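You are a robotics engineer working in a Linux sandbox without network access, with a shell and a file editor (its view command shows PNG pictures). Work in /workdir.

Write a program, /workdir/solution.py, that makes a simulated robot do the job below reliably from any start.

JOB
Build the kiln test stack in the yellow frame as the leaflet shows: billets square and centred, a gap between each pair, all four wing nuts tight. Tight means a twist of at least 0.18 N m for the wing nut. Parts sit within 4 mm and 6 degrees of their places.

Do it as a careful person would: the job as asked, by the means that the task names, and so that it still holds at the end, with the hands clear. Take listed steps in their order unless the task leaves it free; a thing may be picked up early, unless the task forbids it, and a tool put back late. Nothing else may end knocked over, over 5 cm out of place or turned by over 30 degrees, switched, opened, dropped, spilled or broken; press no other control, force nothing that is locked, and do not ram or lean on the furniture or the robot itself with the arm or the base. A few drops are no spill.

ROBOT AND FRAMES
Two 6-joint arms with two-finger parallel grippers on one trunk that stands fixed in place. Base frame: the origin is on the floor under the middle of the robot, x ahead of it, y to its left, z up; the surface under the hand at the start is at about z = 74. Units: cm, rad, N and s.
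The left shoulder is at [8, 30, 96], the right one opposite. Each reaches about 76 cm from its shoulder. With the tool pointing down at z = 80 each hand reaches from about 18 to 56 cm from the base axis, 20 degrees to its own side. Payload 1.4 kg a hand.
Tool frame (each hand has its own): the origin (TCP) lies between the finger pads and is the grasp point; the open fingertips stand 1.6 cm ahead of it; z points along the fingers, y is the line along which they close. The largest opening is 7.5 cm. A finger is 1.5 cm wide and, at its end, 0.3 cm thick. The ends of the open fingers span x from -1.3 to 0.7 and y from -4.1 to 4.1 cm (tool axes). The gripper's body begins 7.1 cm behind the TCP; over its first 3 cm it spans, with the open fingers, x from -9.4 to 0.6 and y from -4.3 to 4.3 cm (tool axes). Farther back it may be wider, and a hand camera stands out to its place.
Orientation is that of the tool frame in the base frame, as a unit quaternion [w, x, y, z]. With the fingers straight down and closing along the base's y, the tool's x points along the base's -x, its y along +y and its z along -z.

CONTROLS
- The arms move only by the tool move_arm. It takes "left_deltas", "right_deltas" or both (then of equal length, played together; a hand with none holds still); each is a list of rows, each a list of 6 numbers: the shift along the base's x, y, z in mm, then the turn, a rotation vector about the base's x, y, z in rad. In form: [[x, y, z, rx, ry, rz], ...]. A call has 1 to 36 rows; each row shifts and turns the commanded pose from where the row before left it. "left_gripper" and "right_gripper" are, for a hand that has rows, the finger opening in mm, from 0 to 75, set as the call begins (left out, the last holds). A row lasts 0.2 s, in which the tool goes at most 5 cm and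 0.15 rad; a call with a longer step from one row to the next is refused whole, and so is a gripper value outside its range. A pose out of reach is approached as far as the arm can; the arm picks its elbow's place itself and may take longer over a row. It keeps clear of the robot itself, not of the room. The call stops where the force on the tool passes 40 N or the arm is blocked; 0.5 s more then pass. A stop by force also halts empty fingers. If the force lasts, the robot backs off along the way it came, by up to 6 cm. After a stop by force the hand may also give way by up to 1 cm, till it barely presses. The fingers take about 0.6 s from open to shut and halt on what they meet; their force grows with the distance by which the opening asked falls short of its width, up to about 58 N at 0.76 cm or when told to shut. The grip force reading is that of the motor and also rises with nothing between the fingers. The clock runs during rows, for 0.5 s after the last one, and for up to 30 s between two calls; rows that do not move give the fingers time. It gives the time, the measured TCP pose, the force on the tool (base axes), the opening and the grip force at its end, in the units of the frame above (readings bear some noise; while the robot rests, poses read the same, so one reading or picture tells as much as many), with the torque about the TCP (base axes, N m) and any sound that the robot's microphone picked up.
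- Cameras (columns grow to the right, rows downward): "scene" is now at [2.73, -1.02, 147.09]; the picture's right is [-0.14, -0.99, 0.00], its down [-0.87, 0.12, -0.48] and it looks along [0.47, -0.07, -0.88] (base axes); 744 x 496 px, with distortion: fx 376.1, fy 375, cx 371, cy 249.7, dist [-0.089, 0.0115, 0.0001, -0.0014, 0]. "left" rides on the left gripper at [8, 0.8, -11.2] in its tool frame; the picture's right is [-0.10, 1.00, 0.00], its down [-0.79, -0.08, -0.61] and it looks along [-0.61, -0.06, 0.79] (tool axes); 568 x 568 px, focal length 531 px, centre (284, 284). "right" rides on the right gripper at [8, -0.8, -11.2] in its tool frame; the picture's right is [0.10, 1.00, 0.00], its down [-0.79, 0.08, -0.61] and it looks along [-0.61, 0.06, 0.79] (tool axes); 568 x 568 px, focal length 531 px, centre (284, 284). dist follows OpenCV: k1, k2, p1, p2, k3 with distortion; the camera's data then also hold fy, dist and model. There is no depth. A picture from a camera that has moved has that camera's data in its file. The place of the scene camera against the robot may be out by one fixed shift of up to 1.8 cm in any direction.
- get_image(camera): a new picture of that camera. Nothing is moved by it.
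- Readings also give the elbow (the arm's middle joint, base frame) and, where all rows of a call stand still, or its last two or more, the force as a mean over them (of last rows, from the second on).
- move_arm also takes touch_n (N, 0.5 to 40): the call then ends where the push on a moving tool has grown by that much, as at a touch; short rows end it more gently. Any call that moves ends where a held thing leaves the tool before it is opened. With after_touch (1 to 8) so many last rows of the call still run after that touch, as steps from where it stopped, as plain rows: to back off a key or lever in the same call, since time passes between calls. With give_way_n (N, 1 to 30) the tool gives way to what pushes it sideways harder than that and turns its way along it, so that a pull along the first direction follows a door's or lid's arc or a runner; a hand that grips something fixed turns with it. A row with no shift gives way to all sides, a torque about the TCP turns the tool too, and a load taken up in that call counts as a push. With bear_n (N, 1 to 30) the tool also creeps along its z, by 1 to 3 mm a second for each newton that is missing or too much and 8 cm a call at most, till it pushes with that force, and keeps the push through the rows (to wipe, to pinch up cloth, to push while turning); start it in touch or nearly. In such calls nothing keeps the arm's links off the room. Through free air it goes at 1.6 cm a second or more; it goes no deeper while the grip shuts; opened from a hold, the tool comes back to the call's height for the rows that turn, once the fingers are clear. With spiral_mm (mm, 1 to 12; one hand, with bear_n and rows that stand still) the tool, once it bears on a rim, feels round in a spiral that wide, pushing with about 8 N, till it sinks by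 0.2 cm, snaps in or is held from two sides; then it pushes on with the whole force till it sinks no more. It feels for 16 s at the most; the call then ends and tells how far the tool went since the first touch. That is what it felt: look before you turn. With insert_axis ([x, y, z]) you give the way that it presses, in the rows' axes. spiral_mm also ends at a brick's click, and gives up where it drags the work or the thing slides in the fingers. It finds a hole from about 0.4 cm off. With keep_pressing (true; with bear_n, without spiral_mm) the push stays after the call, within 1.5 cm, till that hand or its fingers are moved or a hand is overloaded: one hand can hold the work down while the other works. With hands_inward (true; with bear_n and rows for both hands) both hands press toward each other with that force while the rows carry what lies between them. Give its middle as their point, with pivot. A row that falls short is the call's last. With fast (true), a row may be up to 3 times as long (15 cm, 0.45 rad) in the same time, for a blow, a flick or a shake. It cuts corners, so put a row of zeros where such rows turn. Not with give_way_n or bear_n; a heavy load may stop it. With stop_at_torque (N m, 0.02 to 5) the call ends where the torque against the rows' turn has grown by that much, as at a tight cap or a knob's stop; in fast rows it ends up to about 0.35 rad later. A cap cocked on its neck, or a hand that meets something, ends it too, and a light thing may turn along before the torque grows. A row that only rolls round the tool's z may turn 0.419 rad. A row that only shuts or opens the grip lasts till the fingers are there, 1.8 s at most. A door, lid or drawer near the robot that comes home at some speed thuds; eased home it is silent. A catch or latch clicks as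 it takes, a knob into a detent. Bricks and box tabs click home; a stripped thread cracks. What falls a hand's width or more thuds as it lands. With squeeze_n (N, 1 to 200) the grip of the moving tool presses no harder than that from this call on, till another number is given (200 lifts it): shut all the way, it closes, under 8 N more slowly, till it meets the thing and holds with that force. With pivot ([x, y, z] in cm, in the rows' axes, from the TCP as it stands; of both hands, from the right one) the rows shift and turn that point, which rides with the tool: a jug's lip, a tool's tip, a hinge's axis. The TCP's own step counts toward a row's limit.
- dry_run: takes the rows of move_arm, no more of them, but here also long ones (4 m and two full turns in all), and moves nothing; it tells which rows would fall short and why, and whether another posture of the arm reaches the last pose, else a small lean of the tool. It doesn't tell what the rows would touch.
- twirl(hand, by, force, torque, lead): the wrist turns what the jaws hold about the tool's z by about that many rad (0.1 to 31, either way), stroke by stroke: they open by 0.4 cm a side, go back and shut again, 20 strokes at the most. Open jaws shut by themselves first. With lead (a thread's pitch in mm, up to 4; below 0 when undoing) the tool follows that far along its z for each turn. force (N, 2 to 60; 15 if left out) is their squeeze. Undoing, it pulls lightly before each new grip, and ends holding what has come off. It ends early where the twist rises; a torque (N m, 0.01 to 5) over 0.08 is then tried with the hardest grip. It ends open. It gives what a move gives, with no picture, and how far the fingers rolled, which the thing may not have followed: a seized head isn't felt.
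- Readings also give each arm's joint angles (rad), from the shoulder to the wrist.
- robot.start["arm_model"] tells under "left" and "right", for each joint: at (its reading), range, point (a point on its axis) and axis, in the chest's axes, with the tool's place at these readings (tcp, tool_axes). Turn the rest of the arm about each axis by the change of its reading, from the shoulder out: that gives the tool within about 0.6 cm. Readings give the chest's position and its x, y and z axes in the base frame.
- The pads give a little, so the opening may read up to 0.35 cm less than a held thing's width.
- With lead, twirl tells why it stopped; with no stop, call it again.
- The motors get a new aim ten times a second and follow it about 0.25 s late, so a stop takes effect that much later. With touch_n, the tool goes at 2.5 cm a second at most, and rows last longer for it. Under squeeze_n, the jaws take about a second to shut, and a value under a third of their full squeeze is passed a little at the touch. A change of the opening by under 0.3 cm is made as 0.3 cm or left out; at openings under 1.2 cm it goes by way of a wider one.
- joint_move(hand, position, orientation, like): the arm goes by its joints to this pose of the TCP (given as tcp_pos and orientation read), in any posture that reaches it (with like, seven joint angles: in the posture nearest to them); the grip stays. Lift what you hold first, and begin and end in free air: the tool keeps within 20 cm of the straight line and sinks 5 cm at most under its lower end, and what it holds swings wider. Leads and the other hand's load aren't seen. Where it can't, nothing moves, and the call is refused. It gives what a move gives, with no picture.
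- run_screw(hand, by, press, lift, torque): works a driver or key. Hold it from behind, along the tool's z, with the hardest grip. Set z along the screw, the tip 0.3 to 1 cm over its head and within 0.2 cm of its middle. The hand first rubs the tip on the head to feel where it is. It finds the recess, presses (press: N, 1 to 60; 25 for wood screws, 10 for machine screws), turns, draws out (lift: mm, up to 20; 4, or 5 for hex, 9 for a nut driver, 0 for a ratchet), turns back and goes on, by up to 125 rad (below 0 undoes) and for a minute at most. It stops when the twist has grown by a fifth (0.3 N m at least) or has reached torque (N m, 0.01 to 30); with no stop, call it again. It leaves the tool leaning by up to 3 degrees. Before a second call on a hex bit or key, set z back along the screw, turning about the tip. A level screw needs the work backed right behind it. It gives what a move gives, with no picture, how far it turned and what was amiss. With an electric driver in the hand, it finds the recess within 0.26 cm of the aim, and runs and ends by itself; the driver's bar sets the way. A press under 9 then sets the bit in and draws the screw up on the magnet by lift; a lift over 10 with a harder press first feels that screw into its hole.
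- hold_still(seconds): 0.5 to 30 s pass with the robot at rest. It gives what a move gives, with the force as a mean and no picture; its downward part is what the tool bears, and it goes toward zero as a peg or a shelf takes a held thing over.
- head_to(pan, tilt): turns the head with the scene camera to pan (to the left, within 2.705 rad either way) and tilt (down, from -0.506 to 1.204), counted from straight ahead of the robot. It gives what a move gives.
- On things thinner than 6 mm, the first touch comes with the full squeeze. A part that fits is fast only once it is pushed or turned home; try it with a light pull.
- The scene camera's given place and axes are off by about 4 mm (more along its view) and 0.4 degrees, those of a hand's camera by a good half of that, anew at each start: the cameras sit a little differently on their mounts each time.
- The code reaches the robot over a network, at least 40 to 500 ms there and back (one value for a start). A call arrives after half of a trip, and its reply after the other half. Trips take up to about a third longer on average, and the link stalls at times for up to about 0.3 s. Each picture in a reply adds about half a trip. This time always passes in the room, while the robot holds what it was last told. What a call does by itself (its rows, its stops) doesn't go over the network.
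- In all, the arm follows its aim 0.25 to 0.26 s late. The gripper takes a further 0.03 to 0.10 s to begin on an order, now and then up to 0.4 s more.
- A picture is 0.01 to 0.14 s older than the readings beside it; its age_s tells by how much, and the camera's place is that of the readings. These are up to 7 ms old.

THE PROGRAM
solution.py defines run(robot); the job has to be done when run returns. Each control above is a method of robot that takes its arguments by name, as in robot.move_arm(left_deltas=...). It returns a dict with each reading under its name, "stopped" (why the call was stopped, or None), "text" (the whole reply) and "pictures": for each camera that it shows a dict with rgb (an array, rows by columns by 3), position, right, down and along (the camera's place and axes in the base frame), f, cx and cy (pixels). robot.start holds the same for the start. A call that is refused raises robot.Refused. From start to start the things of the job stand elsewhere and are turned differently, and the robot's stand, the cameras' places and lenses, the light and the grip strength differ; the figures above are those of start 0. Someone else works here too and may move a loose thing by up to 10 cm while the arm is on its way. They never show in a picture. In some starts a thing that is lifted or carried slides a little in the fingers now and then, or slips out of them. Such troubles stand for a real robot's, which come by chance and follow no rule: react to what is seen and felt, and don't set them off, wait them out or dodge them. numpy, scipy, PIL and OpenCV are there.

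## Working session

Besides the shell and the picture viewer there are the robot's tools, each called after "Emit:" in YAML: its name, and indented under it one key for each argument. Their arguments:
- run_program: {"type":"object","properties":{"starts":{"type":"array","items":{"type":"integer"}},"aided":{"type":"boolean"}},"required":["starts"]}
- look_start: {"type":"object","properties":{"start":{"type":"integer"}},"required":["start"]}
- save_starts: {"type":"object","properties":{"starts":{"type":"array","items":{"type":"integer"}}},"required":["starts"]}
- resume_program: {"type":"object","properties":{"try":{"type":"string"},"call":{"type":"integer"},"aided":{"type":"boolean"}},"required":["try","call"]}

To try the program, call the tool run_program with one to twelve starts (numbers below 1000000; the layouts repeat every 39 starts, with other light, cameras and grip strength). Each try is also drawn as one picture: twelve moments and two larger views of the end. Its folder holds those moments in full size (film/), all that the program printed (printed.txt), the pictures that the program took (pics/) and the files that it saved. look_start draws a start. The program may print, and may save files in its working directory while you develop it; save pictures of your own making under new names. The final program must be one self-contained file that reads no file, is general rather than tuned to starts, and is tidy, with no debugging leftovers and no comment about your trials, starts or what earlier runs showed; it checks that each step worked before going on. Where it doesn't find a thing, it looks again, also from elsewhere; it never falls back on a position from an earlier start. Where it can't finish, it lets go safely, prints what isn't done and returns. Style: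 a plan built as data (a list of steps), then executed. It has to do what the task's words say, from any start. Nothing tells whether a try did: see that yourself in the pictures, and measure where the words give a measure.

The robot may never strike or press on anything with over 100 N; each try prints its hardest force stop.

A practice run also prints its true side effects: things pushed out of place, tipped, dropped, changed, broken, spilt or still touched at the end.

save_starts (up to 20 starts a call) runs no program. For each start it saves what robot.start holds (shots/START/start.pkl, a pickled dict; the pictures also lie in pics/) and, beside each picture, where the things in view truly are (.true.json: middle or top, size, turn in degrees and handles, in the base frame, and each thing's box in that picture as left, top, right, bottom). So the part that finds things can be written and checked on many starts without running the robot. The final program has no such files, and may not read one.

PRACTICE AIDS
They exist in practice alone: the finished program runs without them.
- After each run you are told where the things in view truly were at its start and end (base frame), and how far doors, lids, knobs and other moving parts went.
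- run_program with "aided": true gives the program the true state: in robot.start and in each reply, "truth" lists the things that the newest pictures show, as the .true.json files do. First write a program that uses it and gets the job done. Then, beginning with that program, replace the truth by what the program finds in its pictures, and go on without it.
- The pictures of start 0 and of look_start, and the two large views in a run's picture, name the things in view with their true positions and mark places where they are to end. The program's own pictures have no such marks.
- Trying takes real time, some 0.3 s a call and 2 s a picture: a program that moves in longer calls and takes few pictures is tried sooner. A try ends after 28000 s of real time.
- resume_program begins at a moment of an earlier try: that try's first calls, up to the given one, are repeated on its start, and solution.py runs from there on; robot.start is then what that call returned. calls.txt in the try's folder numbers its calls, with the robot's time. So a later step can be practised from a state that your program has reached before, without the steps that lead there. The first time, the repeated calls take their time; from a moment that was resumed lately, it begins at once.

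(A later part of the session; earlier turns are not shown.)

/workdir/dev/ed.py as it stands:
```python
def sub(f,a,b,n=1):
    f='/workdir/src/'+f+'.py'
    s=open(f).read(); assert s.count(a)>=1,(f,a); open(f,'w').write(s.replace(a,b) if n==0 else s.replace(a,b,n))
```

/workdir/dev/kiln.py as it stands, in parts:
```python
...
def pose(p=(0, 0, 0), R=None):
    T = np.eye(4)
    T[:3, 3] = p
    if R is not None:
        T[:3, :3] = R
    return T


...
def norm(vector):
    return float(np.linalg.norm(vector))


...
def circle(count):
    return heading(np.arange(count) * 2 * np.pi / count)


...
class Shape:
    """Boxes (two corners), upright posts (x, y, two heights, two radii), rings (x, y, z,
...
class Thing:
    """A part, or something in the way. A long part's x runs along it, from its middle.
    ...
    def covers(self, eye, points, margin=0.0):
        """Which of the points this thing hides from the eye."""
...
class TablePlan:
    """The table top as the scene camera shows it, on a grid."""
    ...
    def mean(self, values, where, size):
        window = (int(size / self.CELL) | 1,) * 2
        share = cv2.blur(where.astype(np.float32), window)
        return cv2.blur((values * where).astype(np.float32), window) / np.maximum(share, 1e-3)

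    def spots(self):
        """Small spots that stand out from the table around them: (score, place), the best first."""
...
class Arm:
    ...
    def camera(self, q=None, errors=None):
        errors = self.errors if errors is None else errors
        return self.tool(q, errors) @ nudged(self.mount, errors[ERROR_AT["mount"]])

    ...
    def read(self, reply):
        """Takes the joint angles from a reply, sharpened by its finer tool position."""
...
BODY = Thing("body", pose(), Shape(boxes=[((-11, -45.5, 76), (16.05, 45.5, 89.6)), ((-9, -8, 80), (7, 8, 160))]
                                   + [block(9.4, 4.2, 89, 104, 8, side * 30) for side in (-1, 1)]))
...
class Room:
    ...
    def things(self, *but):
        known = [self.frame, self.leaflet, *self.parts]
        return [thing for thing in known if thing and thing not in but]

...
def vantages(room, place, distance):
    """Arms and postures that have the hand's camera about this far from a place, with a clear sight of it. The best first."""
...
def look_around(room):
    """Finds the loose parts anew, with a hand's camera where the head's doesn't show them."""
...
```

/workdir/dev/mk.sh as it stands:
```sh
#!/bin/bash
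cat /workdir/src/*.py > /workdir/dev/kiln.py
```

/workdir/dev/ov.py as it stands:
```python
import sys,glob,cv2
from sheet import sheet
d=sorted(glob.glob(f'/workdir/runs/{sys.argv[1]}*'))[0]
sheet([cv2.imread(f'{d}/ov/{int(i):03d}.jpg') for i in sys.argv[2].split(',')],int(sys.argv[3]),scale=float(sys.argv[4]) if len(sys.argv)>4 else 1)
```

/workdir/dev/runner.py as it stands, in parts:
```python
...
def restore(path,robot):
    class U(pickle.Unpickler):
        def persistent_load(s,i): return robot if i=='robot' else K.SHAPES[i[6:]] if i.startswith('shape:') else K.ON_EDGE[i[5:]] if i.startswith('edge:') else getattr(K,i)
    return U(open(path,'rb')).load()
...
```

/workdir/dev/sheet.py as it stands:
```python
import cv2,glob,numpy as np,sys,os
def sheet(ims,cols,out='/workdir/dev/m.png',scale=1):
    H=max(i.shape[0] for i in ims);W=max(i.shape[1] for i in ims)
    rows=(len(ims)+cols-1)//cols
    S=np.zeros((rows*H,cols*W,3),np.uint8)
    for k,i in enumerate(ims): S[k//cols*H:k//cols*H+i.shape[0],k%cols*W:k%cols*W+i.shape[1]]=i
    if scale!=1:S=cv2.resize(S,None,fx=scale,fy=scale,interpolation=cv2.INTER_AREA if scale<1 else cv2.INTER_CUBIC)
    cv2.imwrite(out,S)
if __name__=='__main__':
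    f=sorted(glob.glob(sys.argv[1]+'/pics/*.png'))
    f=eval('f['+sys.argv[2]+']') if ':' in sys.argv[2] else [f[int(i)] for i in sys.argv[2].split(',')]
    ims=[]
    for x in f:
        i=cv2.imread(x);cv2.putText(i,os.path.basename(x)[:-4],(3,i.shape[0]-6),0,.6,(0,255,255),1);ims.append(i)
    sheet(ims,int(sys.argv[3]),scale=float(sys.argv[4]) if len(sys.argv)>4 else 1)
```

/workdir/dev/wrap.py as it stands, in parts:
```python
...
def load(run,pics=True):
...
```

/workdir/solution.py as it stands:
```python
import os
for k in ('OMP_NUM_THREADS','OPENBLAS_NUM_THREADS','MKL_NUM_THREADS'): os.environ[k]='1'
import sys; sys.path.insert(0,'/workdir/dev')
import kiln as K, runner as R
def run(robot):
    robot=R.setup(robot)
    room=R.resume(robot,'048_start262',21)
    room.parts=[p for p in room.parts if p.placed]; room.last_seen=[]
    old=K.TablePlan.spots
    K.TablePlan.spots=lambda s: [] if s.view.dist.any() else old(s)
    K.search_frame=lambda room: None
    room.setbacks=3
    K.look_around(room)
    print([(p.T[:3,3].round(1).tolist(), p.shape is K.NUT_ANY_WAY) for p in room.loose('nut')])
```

```bash
cd /workdir; cut -c1-170 runs/052_start262/notes.txt; cd dev; python - <<'EOF'
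from wrap import *
import numpy as np
s,L=load('/workdir/runs/052_start262')
for n,name,k,r,t in L[-9:]:
    if name=='move_arm':
        side='left' if 'left_deltas' in k else 'right'
        print(n,side,len(k[side+'_deltas']),r['stopped'],r[side+'_tcp_pos'],r[side+'_joint angles'],r[side+'_force'])
print(L[-1][3]['text'][:700])
EOF
N=$(ls ../runs/052_start262/ov | wc -l); echo $N; python ov.py 052_start262 $(seq -s, $((N>8?N-7:1)) $N) 4 0.65
```

```text
2 scene (0.97 237)
4 scene (0.94 230)
6 scene (0.95 237)
6 survey () <1>
8 fit right (frame bar bar) 0.79 146 7.81 [0.04 -0.08 -0.04 | -0.1 -0.1 -0.1]
8 searched () <2>
10 nut 0.38 none [45.89 -8.81 75.00] <3>
10 nut 0.38 none [45.89 -8.81 75.00] <4>
12 fit right (frame bar bar) 0.79 407 4.76 [-0.06 -0.02 -0.02 | -0.0 0.1 0.1]
12 nut 0.38 none [45.89 -8.81 75.00] <5>
12 nut 0.38 none [45.89 -8.81 75.00] <6>
15 fit right (frame bar bar) 0.79 115 3.03 [0.02 0.06 0.05 | 0.0 0.0 0.0]
15 nut 0.38 none [45.89 -8.81 75.00] <7>
15 nut 0.38 none [45.89 -8.81 75.00] <8>
19 fit left (frame bar bar) 0.84 343 4.10 [0.07 0.00 0.00 | -0.0 -0.1 0.1]
19 searched () <9>
21 nut 0.38 none [65.72 10.35 75.00] <10>
21 nut 0.38 none [65.72 10.35 75.00] <11>
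23 nut 0.38 none [65.72 10.35 75.00] <12>
23 nut 0.38 none [65.72 10.35 75.00] <13>
25 nut 0.38 none [65.72 10.35 75.00] <14>
25 nut 0.38 none [65.72 10.35 75.00] <15>
28 fit right (frame bar bar) 0.72 98 0.78 [0.02 -0.02 -0.00 | -0.0 0.0 -0.0]
28 searched (nut) <16>
30 searched () <17>
24 left 11 None [59.98, 17.84, 83.47] [0.141, 0.932, 0.0, 1.096, 0.674, 1.121, -0.798] [2.2, -1.5, 0.5]
26 left 33 None [7.66, 54.62, 97.9] [-1.503, 0.077, 0.0, 1.752, 1.321, 1.569, -0.002] [0.8, 0.8, 0.0]
27 right 26 None [44.65, -19.81, 93.44] [0.255, 0.75, 0.0, 0.981, 1.442, 1.58, 0.051] [-1.1, -0.4, 0.1]
29 right 21 None [13.78, -47.55, 93.64] [-0.976, -0.143, 0.0, 2.14, 1.175, 1.604, -0.696] [0.1, 0.2, 0.1]
31 right 13 None [20.16, -39.8, 82.67] [-0.606, 0.026, 0.0, 2.464, 0.682, 1.592, 0.079] [-0.3, 0.7, 0.2]
time: 1301.8
left_tcp_pos: [7.63, 54.58, 97.88]
left_orientation: [-0.002, -0.683, 0.731, -0.002]
left_force: [-0.6, 0.8, 0.2]
left_ft_torque: [0.01, -0.03, -0.01]
left_width: 7.48
left_finger_force: 0.0
left_joint angles: [-1.504, 0.075, 0.0, 1.752, 1.321, 1.571, -0.002]
left_elbow: [6.29, 33.99, 122.31]
right_tcp_pos: [20.16, -39.8, 82.67]
right_orientation: [-0.017, 0.335, 0.942, -0.006]
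right_force: [-0.3, 0.7, 0.2]
right_ft_torque: [-0.03, -0.04, -0.03]
right_width: 7.48
right_finger_force: 0.1
right_joint angles: [-0.606, 0.026, 0.0, 2.464, 0.682, 1.592, 0.079]
right_elbow: [8.2, -31.5, 122.41]
right hand out of reach, approached as far as the arm can: row 13 (row 13: the arm would mee
17
```

View /workdir/dev/m.png

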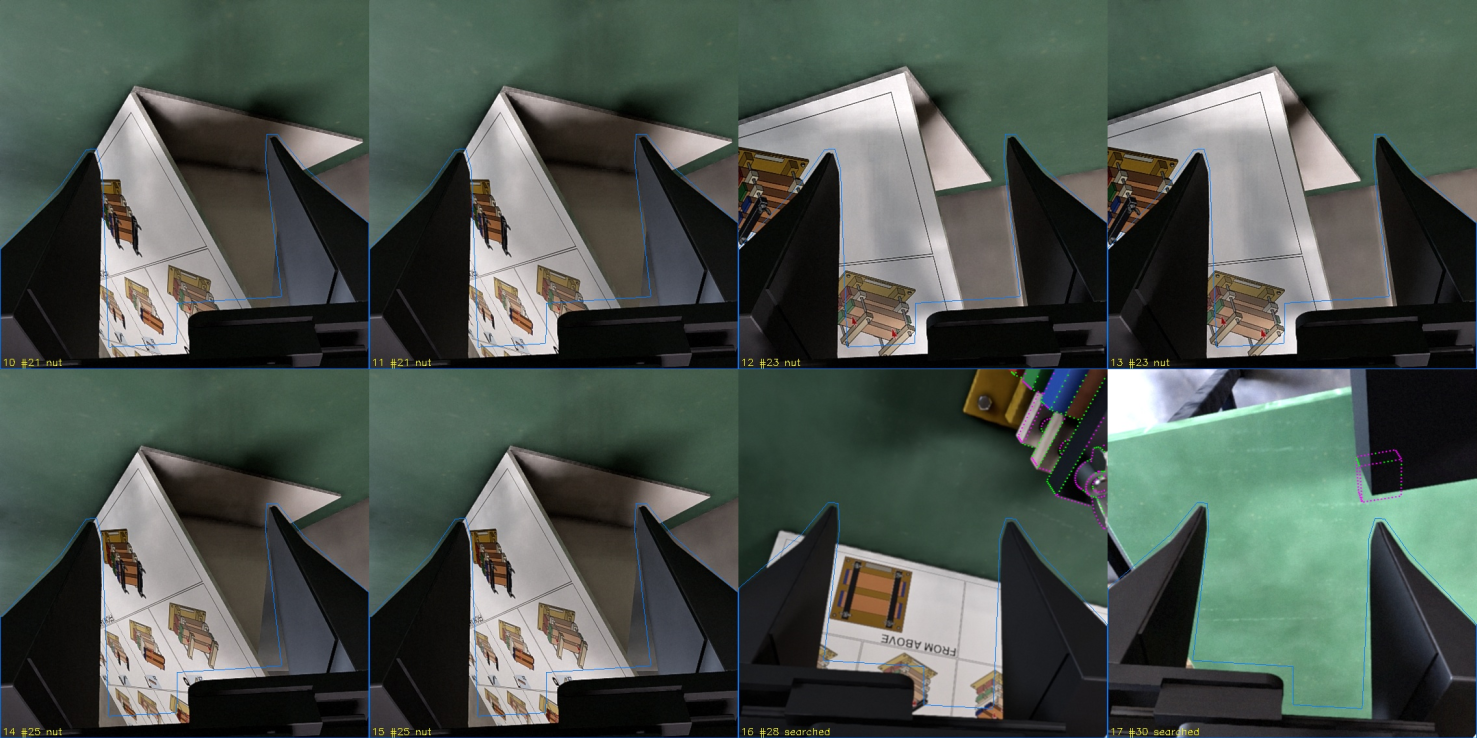

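```bash
cd /workdir; cat > /tmp/e.py <<'EOF'
from ed import sub
sub('z_plan', 'spots = TablePlan(view, room.things(), room.table).spots()', 'spots = TablePlan(view, [*room.things(), BODY], room.table).spots()')
EOF
cd dev && PYTHONPATH=.:$PYTHONPATH python /tmp/e.py; cd ..; bash dev/mk.sh; python - <<'EOF'
s=open('/workdir/solution.py').read()
s=s.replace("    K.look_around(room)\n","""    K.sift_nuts_=K.sift_nuts
    look=K.look_at
    K.look_at=lambda room,place,d,c: look(room,place,d,c) if place[0]<30 else None
    try: K.look_around(room)
    except K.Trouble as t: print('trouble',t)
""")
open('/workdir/solution.py','w').write(s)
EOF
```

```text
(no output)
```

Emit:
resume_program:
  try: "048_start262"
  call: 530

```text
start 262: the program ran to its end; ended at 1262 s after 22 calls; force stops 0; side effects: none; picture: runs/053_start262/film.png
truly, at the start (base frame, cm): red-ended billet middle [29.5, 12.1, 75.5], turned -1.0 degrees; red-ended billet middle [26.3, -32.5, 75.5], turned -1.0 degrees; drilled sticker middle [51.7, 29.3, 74.8], turned -178.0 degrees; drilled sticker middle [43.7, -32.8, 74.8], turned 0.0 degrees; green-ended billet middle [27.8, -24.8, 75.2], turned 1.0 degrees; green-ended billet middle [35.4, 30.5, 75.2], turned 0.0 degrees; drilled sticker middle [46.9, 46.4, 74.8], turned 178.0 degrees; drilled sticker middle [52.2, -25.5, 74.8], turned 25.0 degrees; blue-ended billet middle [31.0, 19.9, 74.9], turned 1.0 degrees; blue-ended billet middle [28.5, -40.5, 74.9], turned 3.0 degrees; clamp bar middle [46.4, -3.5, 74.9], turned 1.0 degrees; clamp bar middle [54.5, -4.0, 74.9], turned 12.0 degrees; wing nut middle [35.3, 41.6, 75.1], turned -3.0 degrees; wing nut middle [21.5, 40.8, 75.1], turned -11.0 degrees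; wing nut middle [26.2, -46.7, 75.1], turned -15.0 degrees; wing nut middle [41.4, -51.6, 75.1], turned -12.0 degrees
truly, at the end (base frame, cm): red-ended billet middle [29.1, -5.2, 78.1], turned 90.0 degrees; drilled sticker middle [33.0, 2.0, 84.4], turned 90.0 degrees; drilled sticker middle [33.0, 2.0, 80.4], turned -90.0 degrees; green-ended billet middle [29.3, -4.9, 82.4], turned 90.0 degrees; green-ended billet middle [36.6, -5.0, 82.4], turned -90.0 degrees; drilled sticker middle [33.1, -12.0, 84.4], turned 90.0 degrees; drilled sticker middle [32.9, -12.1, 80.4], turned 90.0 degrees; blue-ended billet middle [36.7, -4.8, 86.1], turned -90.0 degrees; blue-ended billet middle [29.3, -5.0, 86.1], turned 90.0 degrees; clamp bar middle [32.9, -12.0, 87.9], turned -90.0 degrees; clamp bar middle [33.0, 2.0, 87.9], turned 89.0 degrees; wing nut middle [41.2, 2.0, 90.0], turned 137.0 degrees; wing nut middle [21.5, 40.8, 75.1], turned -11.0 degrees; wing nut middle [24.8, 2.0, 90.0], turned 64.0 degrees; wing nut middle [41.2, -12.0, 89.9], turned 34.0 degrees; steel tray middle [30.0, 86.0, 75.2], turned -90.0 degrees
[]
```

```bash
cd /workdir; cut -c1-170 runs/053_start262/notes.txt; cd dev; N=$(ls ../runs/053_start262/ov | wc -l); echo $N; python ov.py 053_start262 $(seq -s, $((N>8?N-7:2)) $N) 4 0.65
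```

```text
2 scene (0.97 237)
4 scene (0.94 231)
6 scene (0.96 241)
6 survey () <1>
8 searched (nut) <2>
10 fit right (frame bar bar) 0.67 133 0.80 [-0.01 0.00 -0.00 | -0.0 0.1 0.0]
10 searched (nut) <3>
12 searched () <4>
16 nut 0.38 none [21.30 39.57 75.00] <5>
16 nut 0.38 none [21.30 39.57 75.00] <6>
18 nut 0.38 none [21.30 39.57 75.00] <7>
18 nut 0.38 none [21.30 39.57 75.00] <8>
20 nut 0.38 none [21.30 39.57 75.00] <9>
20 nut 0.38 none [21.30 39.57 75.00] <10>
22 searched (nut) <11>
11
```

View /workdir/dev/m.png

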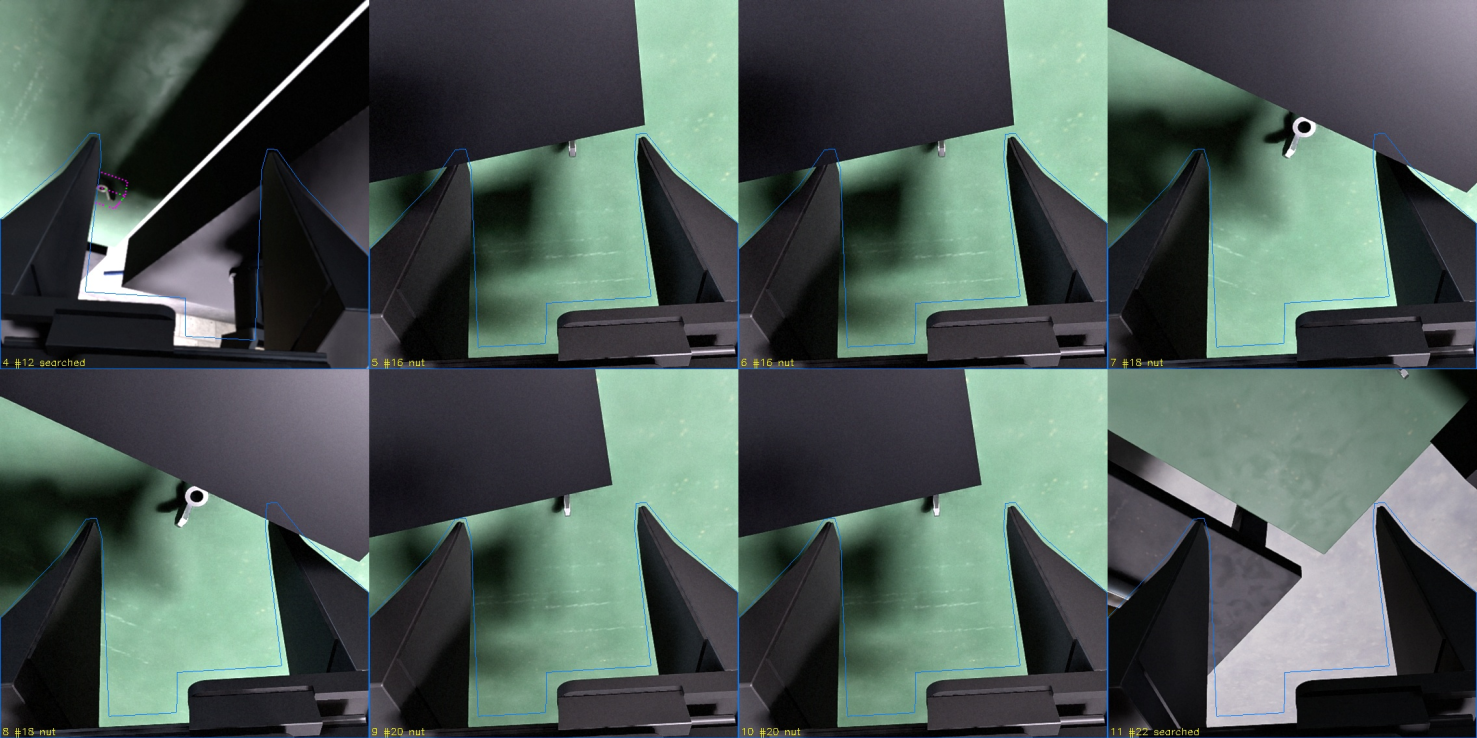

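```bash
cd /workdir; cp dev/kiln.py dev/kiln_prev.py; cat > /tmp/e.py <<'EOF'
from ed import sub
sub('j_nuts', '''    stack = [room.frame] + [part for part in room.parts if part.placed]
''', '''    screens = [BODY, room.frame] + [part for part in room.parts if part.placed]
''')
sub('j_nuts', 'around) for thing in stack], 0)', 'around) for thing in screens], 0)')
EOF
cd dev && PYTHONPATH=.:$PYTHONPATH python /tmp/e.py; cd ..; bash dev/mk.sh; cd dev; cat > vt.py <<'EOF'
import numpy as np, kiln as K, kiln_prev as P, runner as R
np.set_printoptions(precision=1,suppress=True,linewidth=200)
room=R.restore('/workdir/runs/048_start262/ck_21.pkl',None); room.parts=[p for p in room.parts if p.placed]; room.setbacks=0
plat=K.Thing('p',K.pose(),K.Shape(boxes=[((-9,-42,87),(14.8,42,89.6))]))
for xy in [(21.3,39.6),(20.3,-53.8),(22.4,48.7),(23.3,39.8),(24.3,-36.3),(25.4,38.1),(27.9,-26.2),(22,24),(21,-30),(20,-12),(35,40)]:
    place=np.r_[xy,75.0]; out=[]
    for M in (P,K):
        s=''
        for arm,q in M.vantages(room,place,21)[:3]:
            eye=arm.camera(q)[:3,3]
            hid=plat.covers(eye,place+np.vstack([2.2*K.circle(12),K.circle(6)])).mean()
            s+=' %s%.1f d%.0f'%(arm.side[0],hid,K.norm(eye-place))
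        out.append(s)
    print(xy,*out,sep=' |')
EOF
python vt.py
```

```text
(21.3, 39.6) | l0.0 d21 l0.9 d21 l0.8 d25 | l0.0 d25 l0.0 d29 l0.0 d29
(20.3, -53.8) | r0.0 d21 r0.0 d21 r0.0 d21 | r0.0 d21 r0.0 d21 r0.0 d21
(22.4, 48.7) | l0.0 d21 l0.0 d21 l0.0 d21 | l0.0 d21 l0.0 d21 l0.0 d21
(23.3, 39.8) | l0.0 d21 l0.0 d21 l0.0 d21 | l0.0 d21 l0.0 d21 l0.0 d21
(24.3, -36.3) | r0.0 d21 r0.0 d21 r0.0 d21 | r0.0 d21 r0.0 d21 r0.0 d21
(25.4, 38.1) | l0.0 d21 l0.0 d21 l0.0 d21 | l0.0 d21 l0.0 d21 l0.0 d21
(27.9, -26.2) | r0.0 d21 r0.0 d21 r0.0 d21 | r0.0 d21 r0.0 d21 r0.0 d21
(22, 24) | l0.0 d21 l0.0 d21 l0.2 d25 | l0.0 d21 l0.0 d25 l0.0 d29
(21, -30) | |
(20, -12) | l0.0 d29 | l0.0 d29
(35, 40) | l0.0 d21 l0.0 d21 l0.0 d21 | l0.0 d21 l0.0 d21 l0.0 d21
```

```bash
cd /workdir; bash dev/mk.sh; python dev/final.py; cp dev/final_out.py solution.py; cp solution.py dev/final_v2.py; diff dev/final_v1.py dev/final_v2.py; python -c "
import runpy; m=runpy.run_path('solution.py'); print(len(m['make_plan']()))"; df -h . | tail -1
```

```text
unused in outline {'eye', 'step'}
unused globals set()
unused attrs set()
unused methods set()
2745 lines; longest 130 ; >140: 0 ; >130: 0
836a837
>     IN_FRONT = 21       # from this x on, a part is well clear of the robot's platform
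852a854,855
>         ahead = np.abs(self.ground[..., 1]) < PLATFORM[1][1]
>         showing = (green & ahead).sum(1) > 0.35 * (self.seen & ahead).sum(1) + 8
853a857
>         green[:showing.argmax()] = 0
859,861c863
<         showing = green[:, np.abs(self.ground[0, :, 1]) < PLATFORM[1][1]].mean(1) > 0.15
<         front = table.low[0] if table else self.ground[showing.argmax(), 0, 0] - 1.0
<         return np.maximum(points.min(0), (min(front, 21), -np.inf)), points.max(0)
---
>         return points.min(0), points.max(0)
863,864c865,867
<     def on_table(self, points, margin=0.0):
<         return ((points[..., :2] > self.low + margin) & (points[..., :2] < self.high - margin)).all(-1)
---
>     def on_table(self, points, margin, front=IN_FRONT):
>         low = np.maximum(self.low, (front, -np.inf))
>         return ((points[..., :2] > low + margin) & (points[..., :2] < self.high - margin)).all(-1)
873c876
<         seen = self.seen & self.on_table(self.ground, 1.0)
---
>         seen = self.seen & self.on_table(self.ground, np.array([0.5, 1.0]), front=0)
2182c2185
<     stack = [room.frame] + [part for part in room.parts if part.placed]
---
>     screens = [BODY, room.frame] + [part for part in room.parts if part.placed]
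2195c2198
<             hidden = np.any([thing.covers(carry(tools[i], arm.mount[:3, 3]), around) for thing in stack], 0).mean()
---
>             hidden = np.any([thing.covers(carry(tools[i], arm.mount[:3, 3]), around) for thing in screens], 0).mean()
2624a2628,2634
> def sift_nuts(room):
>     """Looks from close by at each nut that is only roughly known, so that a false one doesn't end a search."""
>     for nut in room.loose("nut"):
>         if nut.shape is NUT_ANY_WAY and nut in room.parts:
>             glance(room, nut)
> 
> 
2632c2642,2644
<     behind = [carry(room.frame.T, (18, y, 0)) for y in (0, 14, -14)]
---
>     hidden = [carry(room.frame.T, (18, y, 0)) for y in (0, 14, -14)]
>     if room.setbacks > 2:
>         hidden += [np.array([room.table.low[0] + 3, y, TABLE]) for y in (-52, -24, 24, 52)]
2636c2648,2650
<     for place in room.last_seen + behind:
---
>     for place in room.last_seen + hidden:
>         if nut_lost and room.setbacks > 1:
>             sift_nuts(room)
2642c2656
<             spots = TablePlan(view, room.things(), room.table).spots()
---
>             spots = TablePlan(view, [*room.things(), BODY], room.table).spots()
29
/dev/vda        252G   39G   43G  48% /
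```

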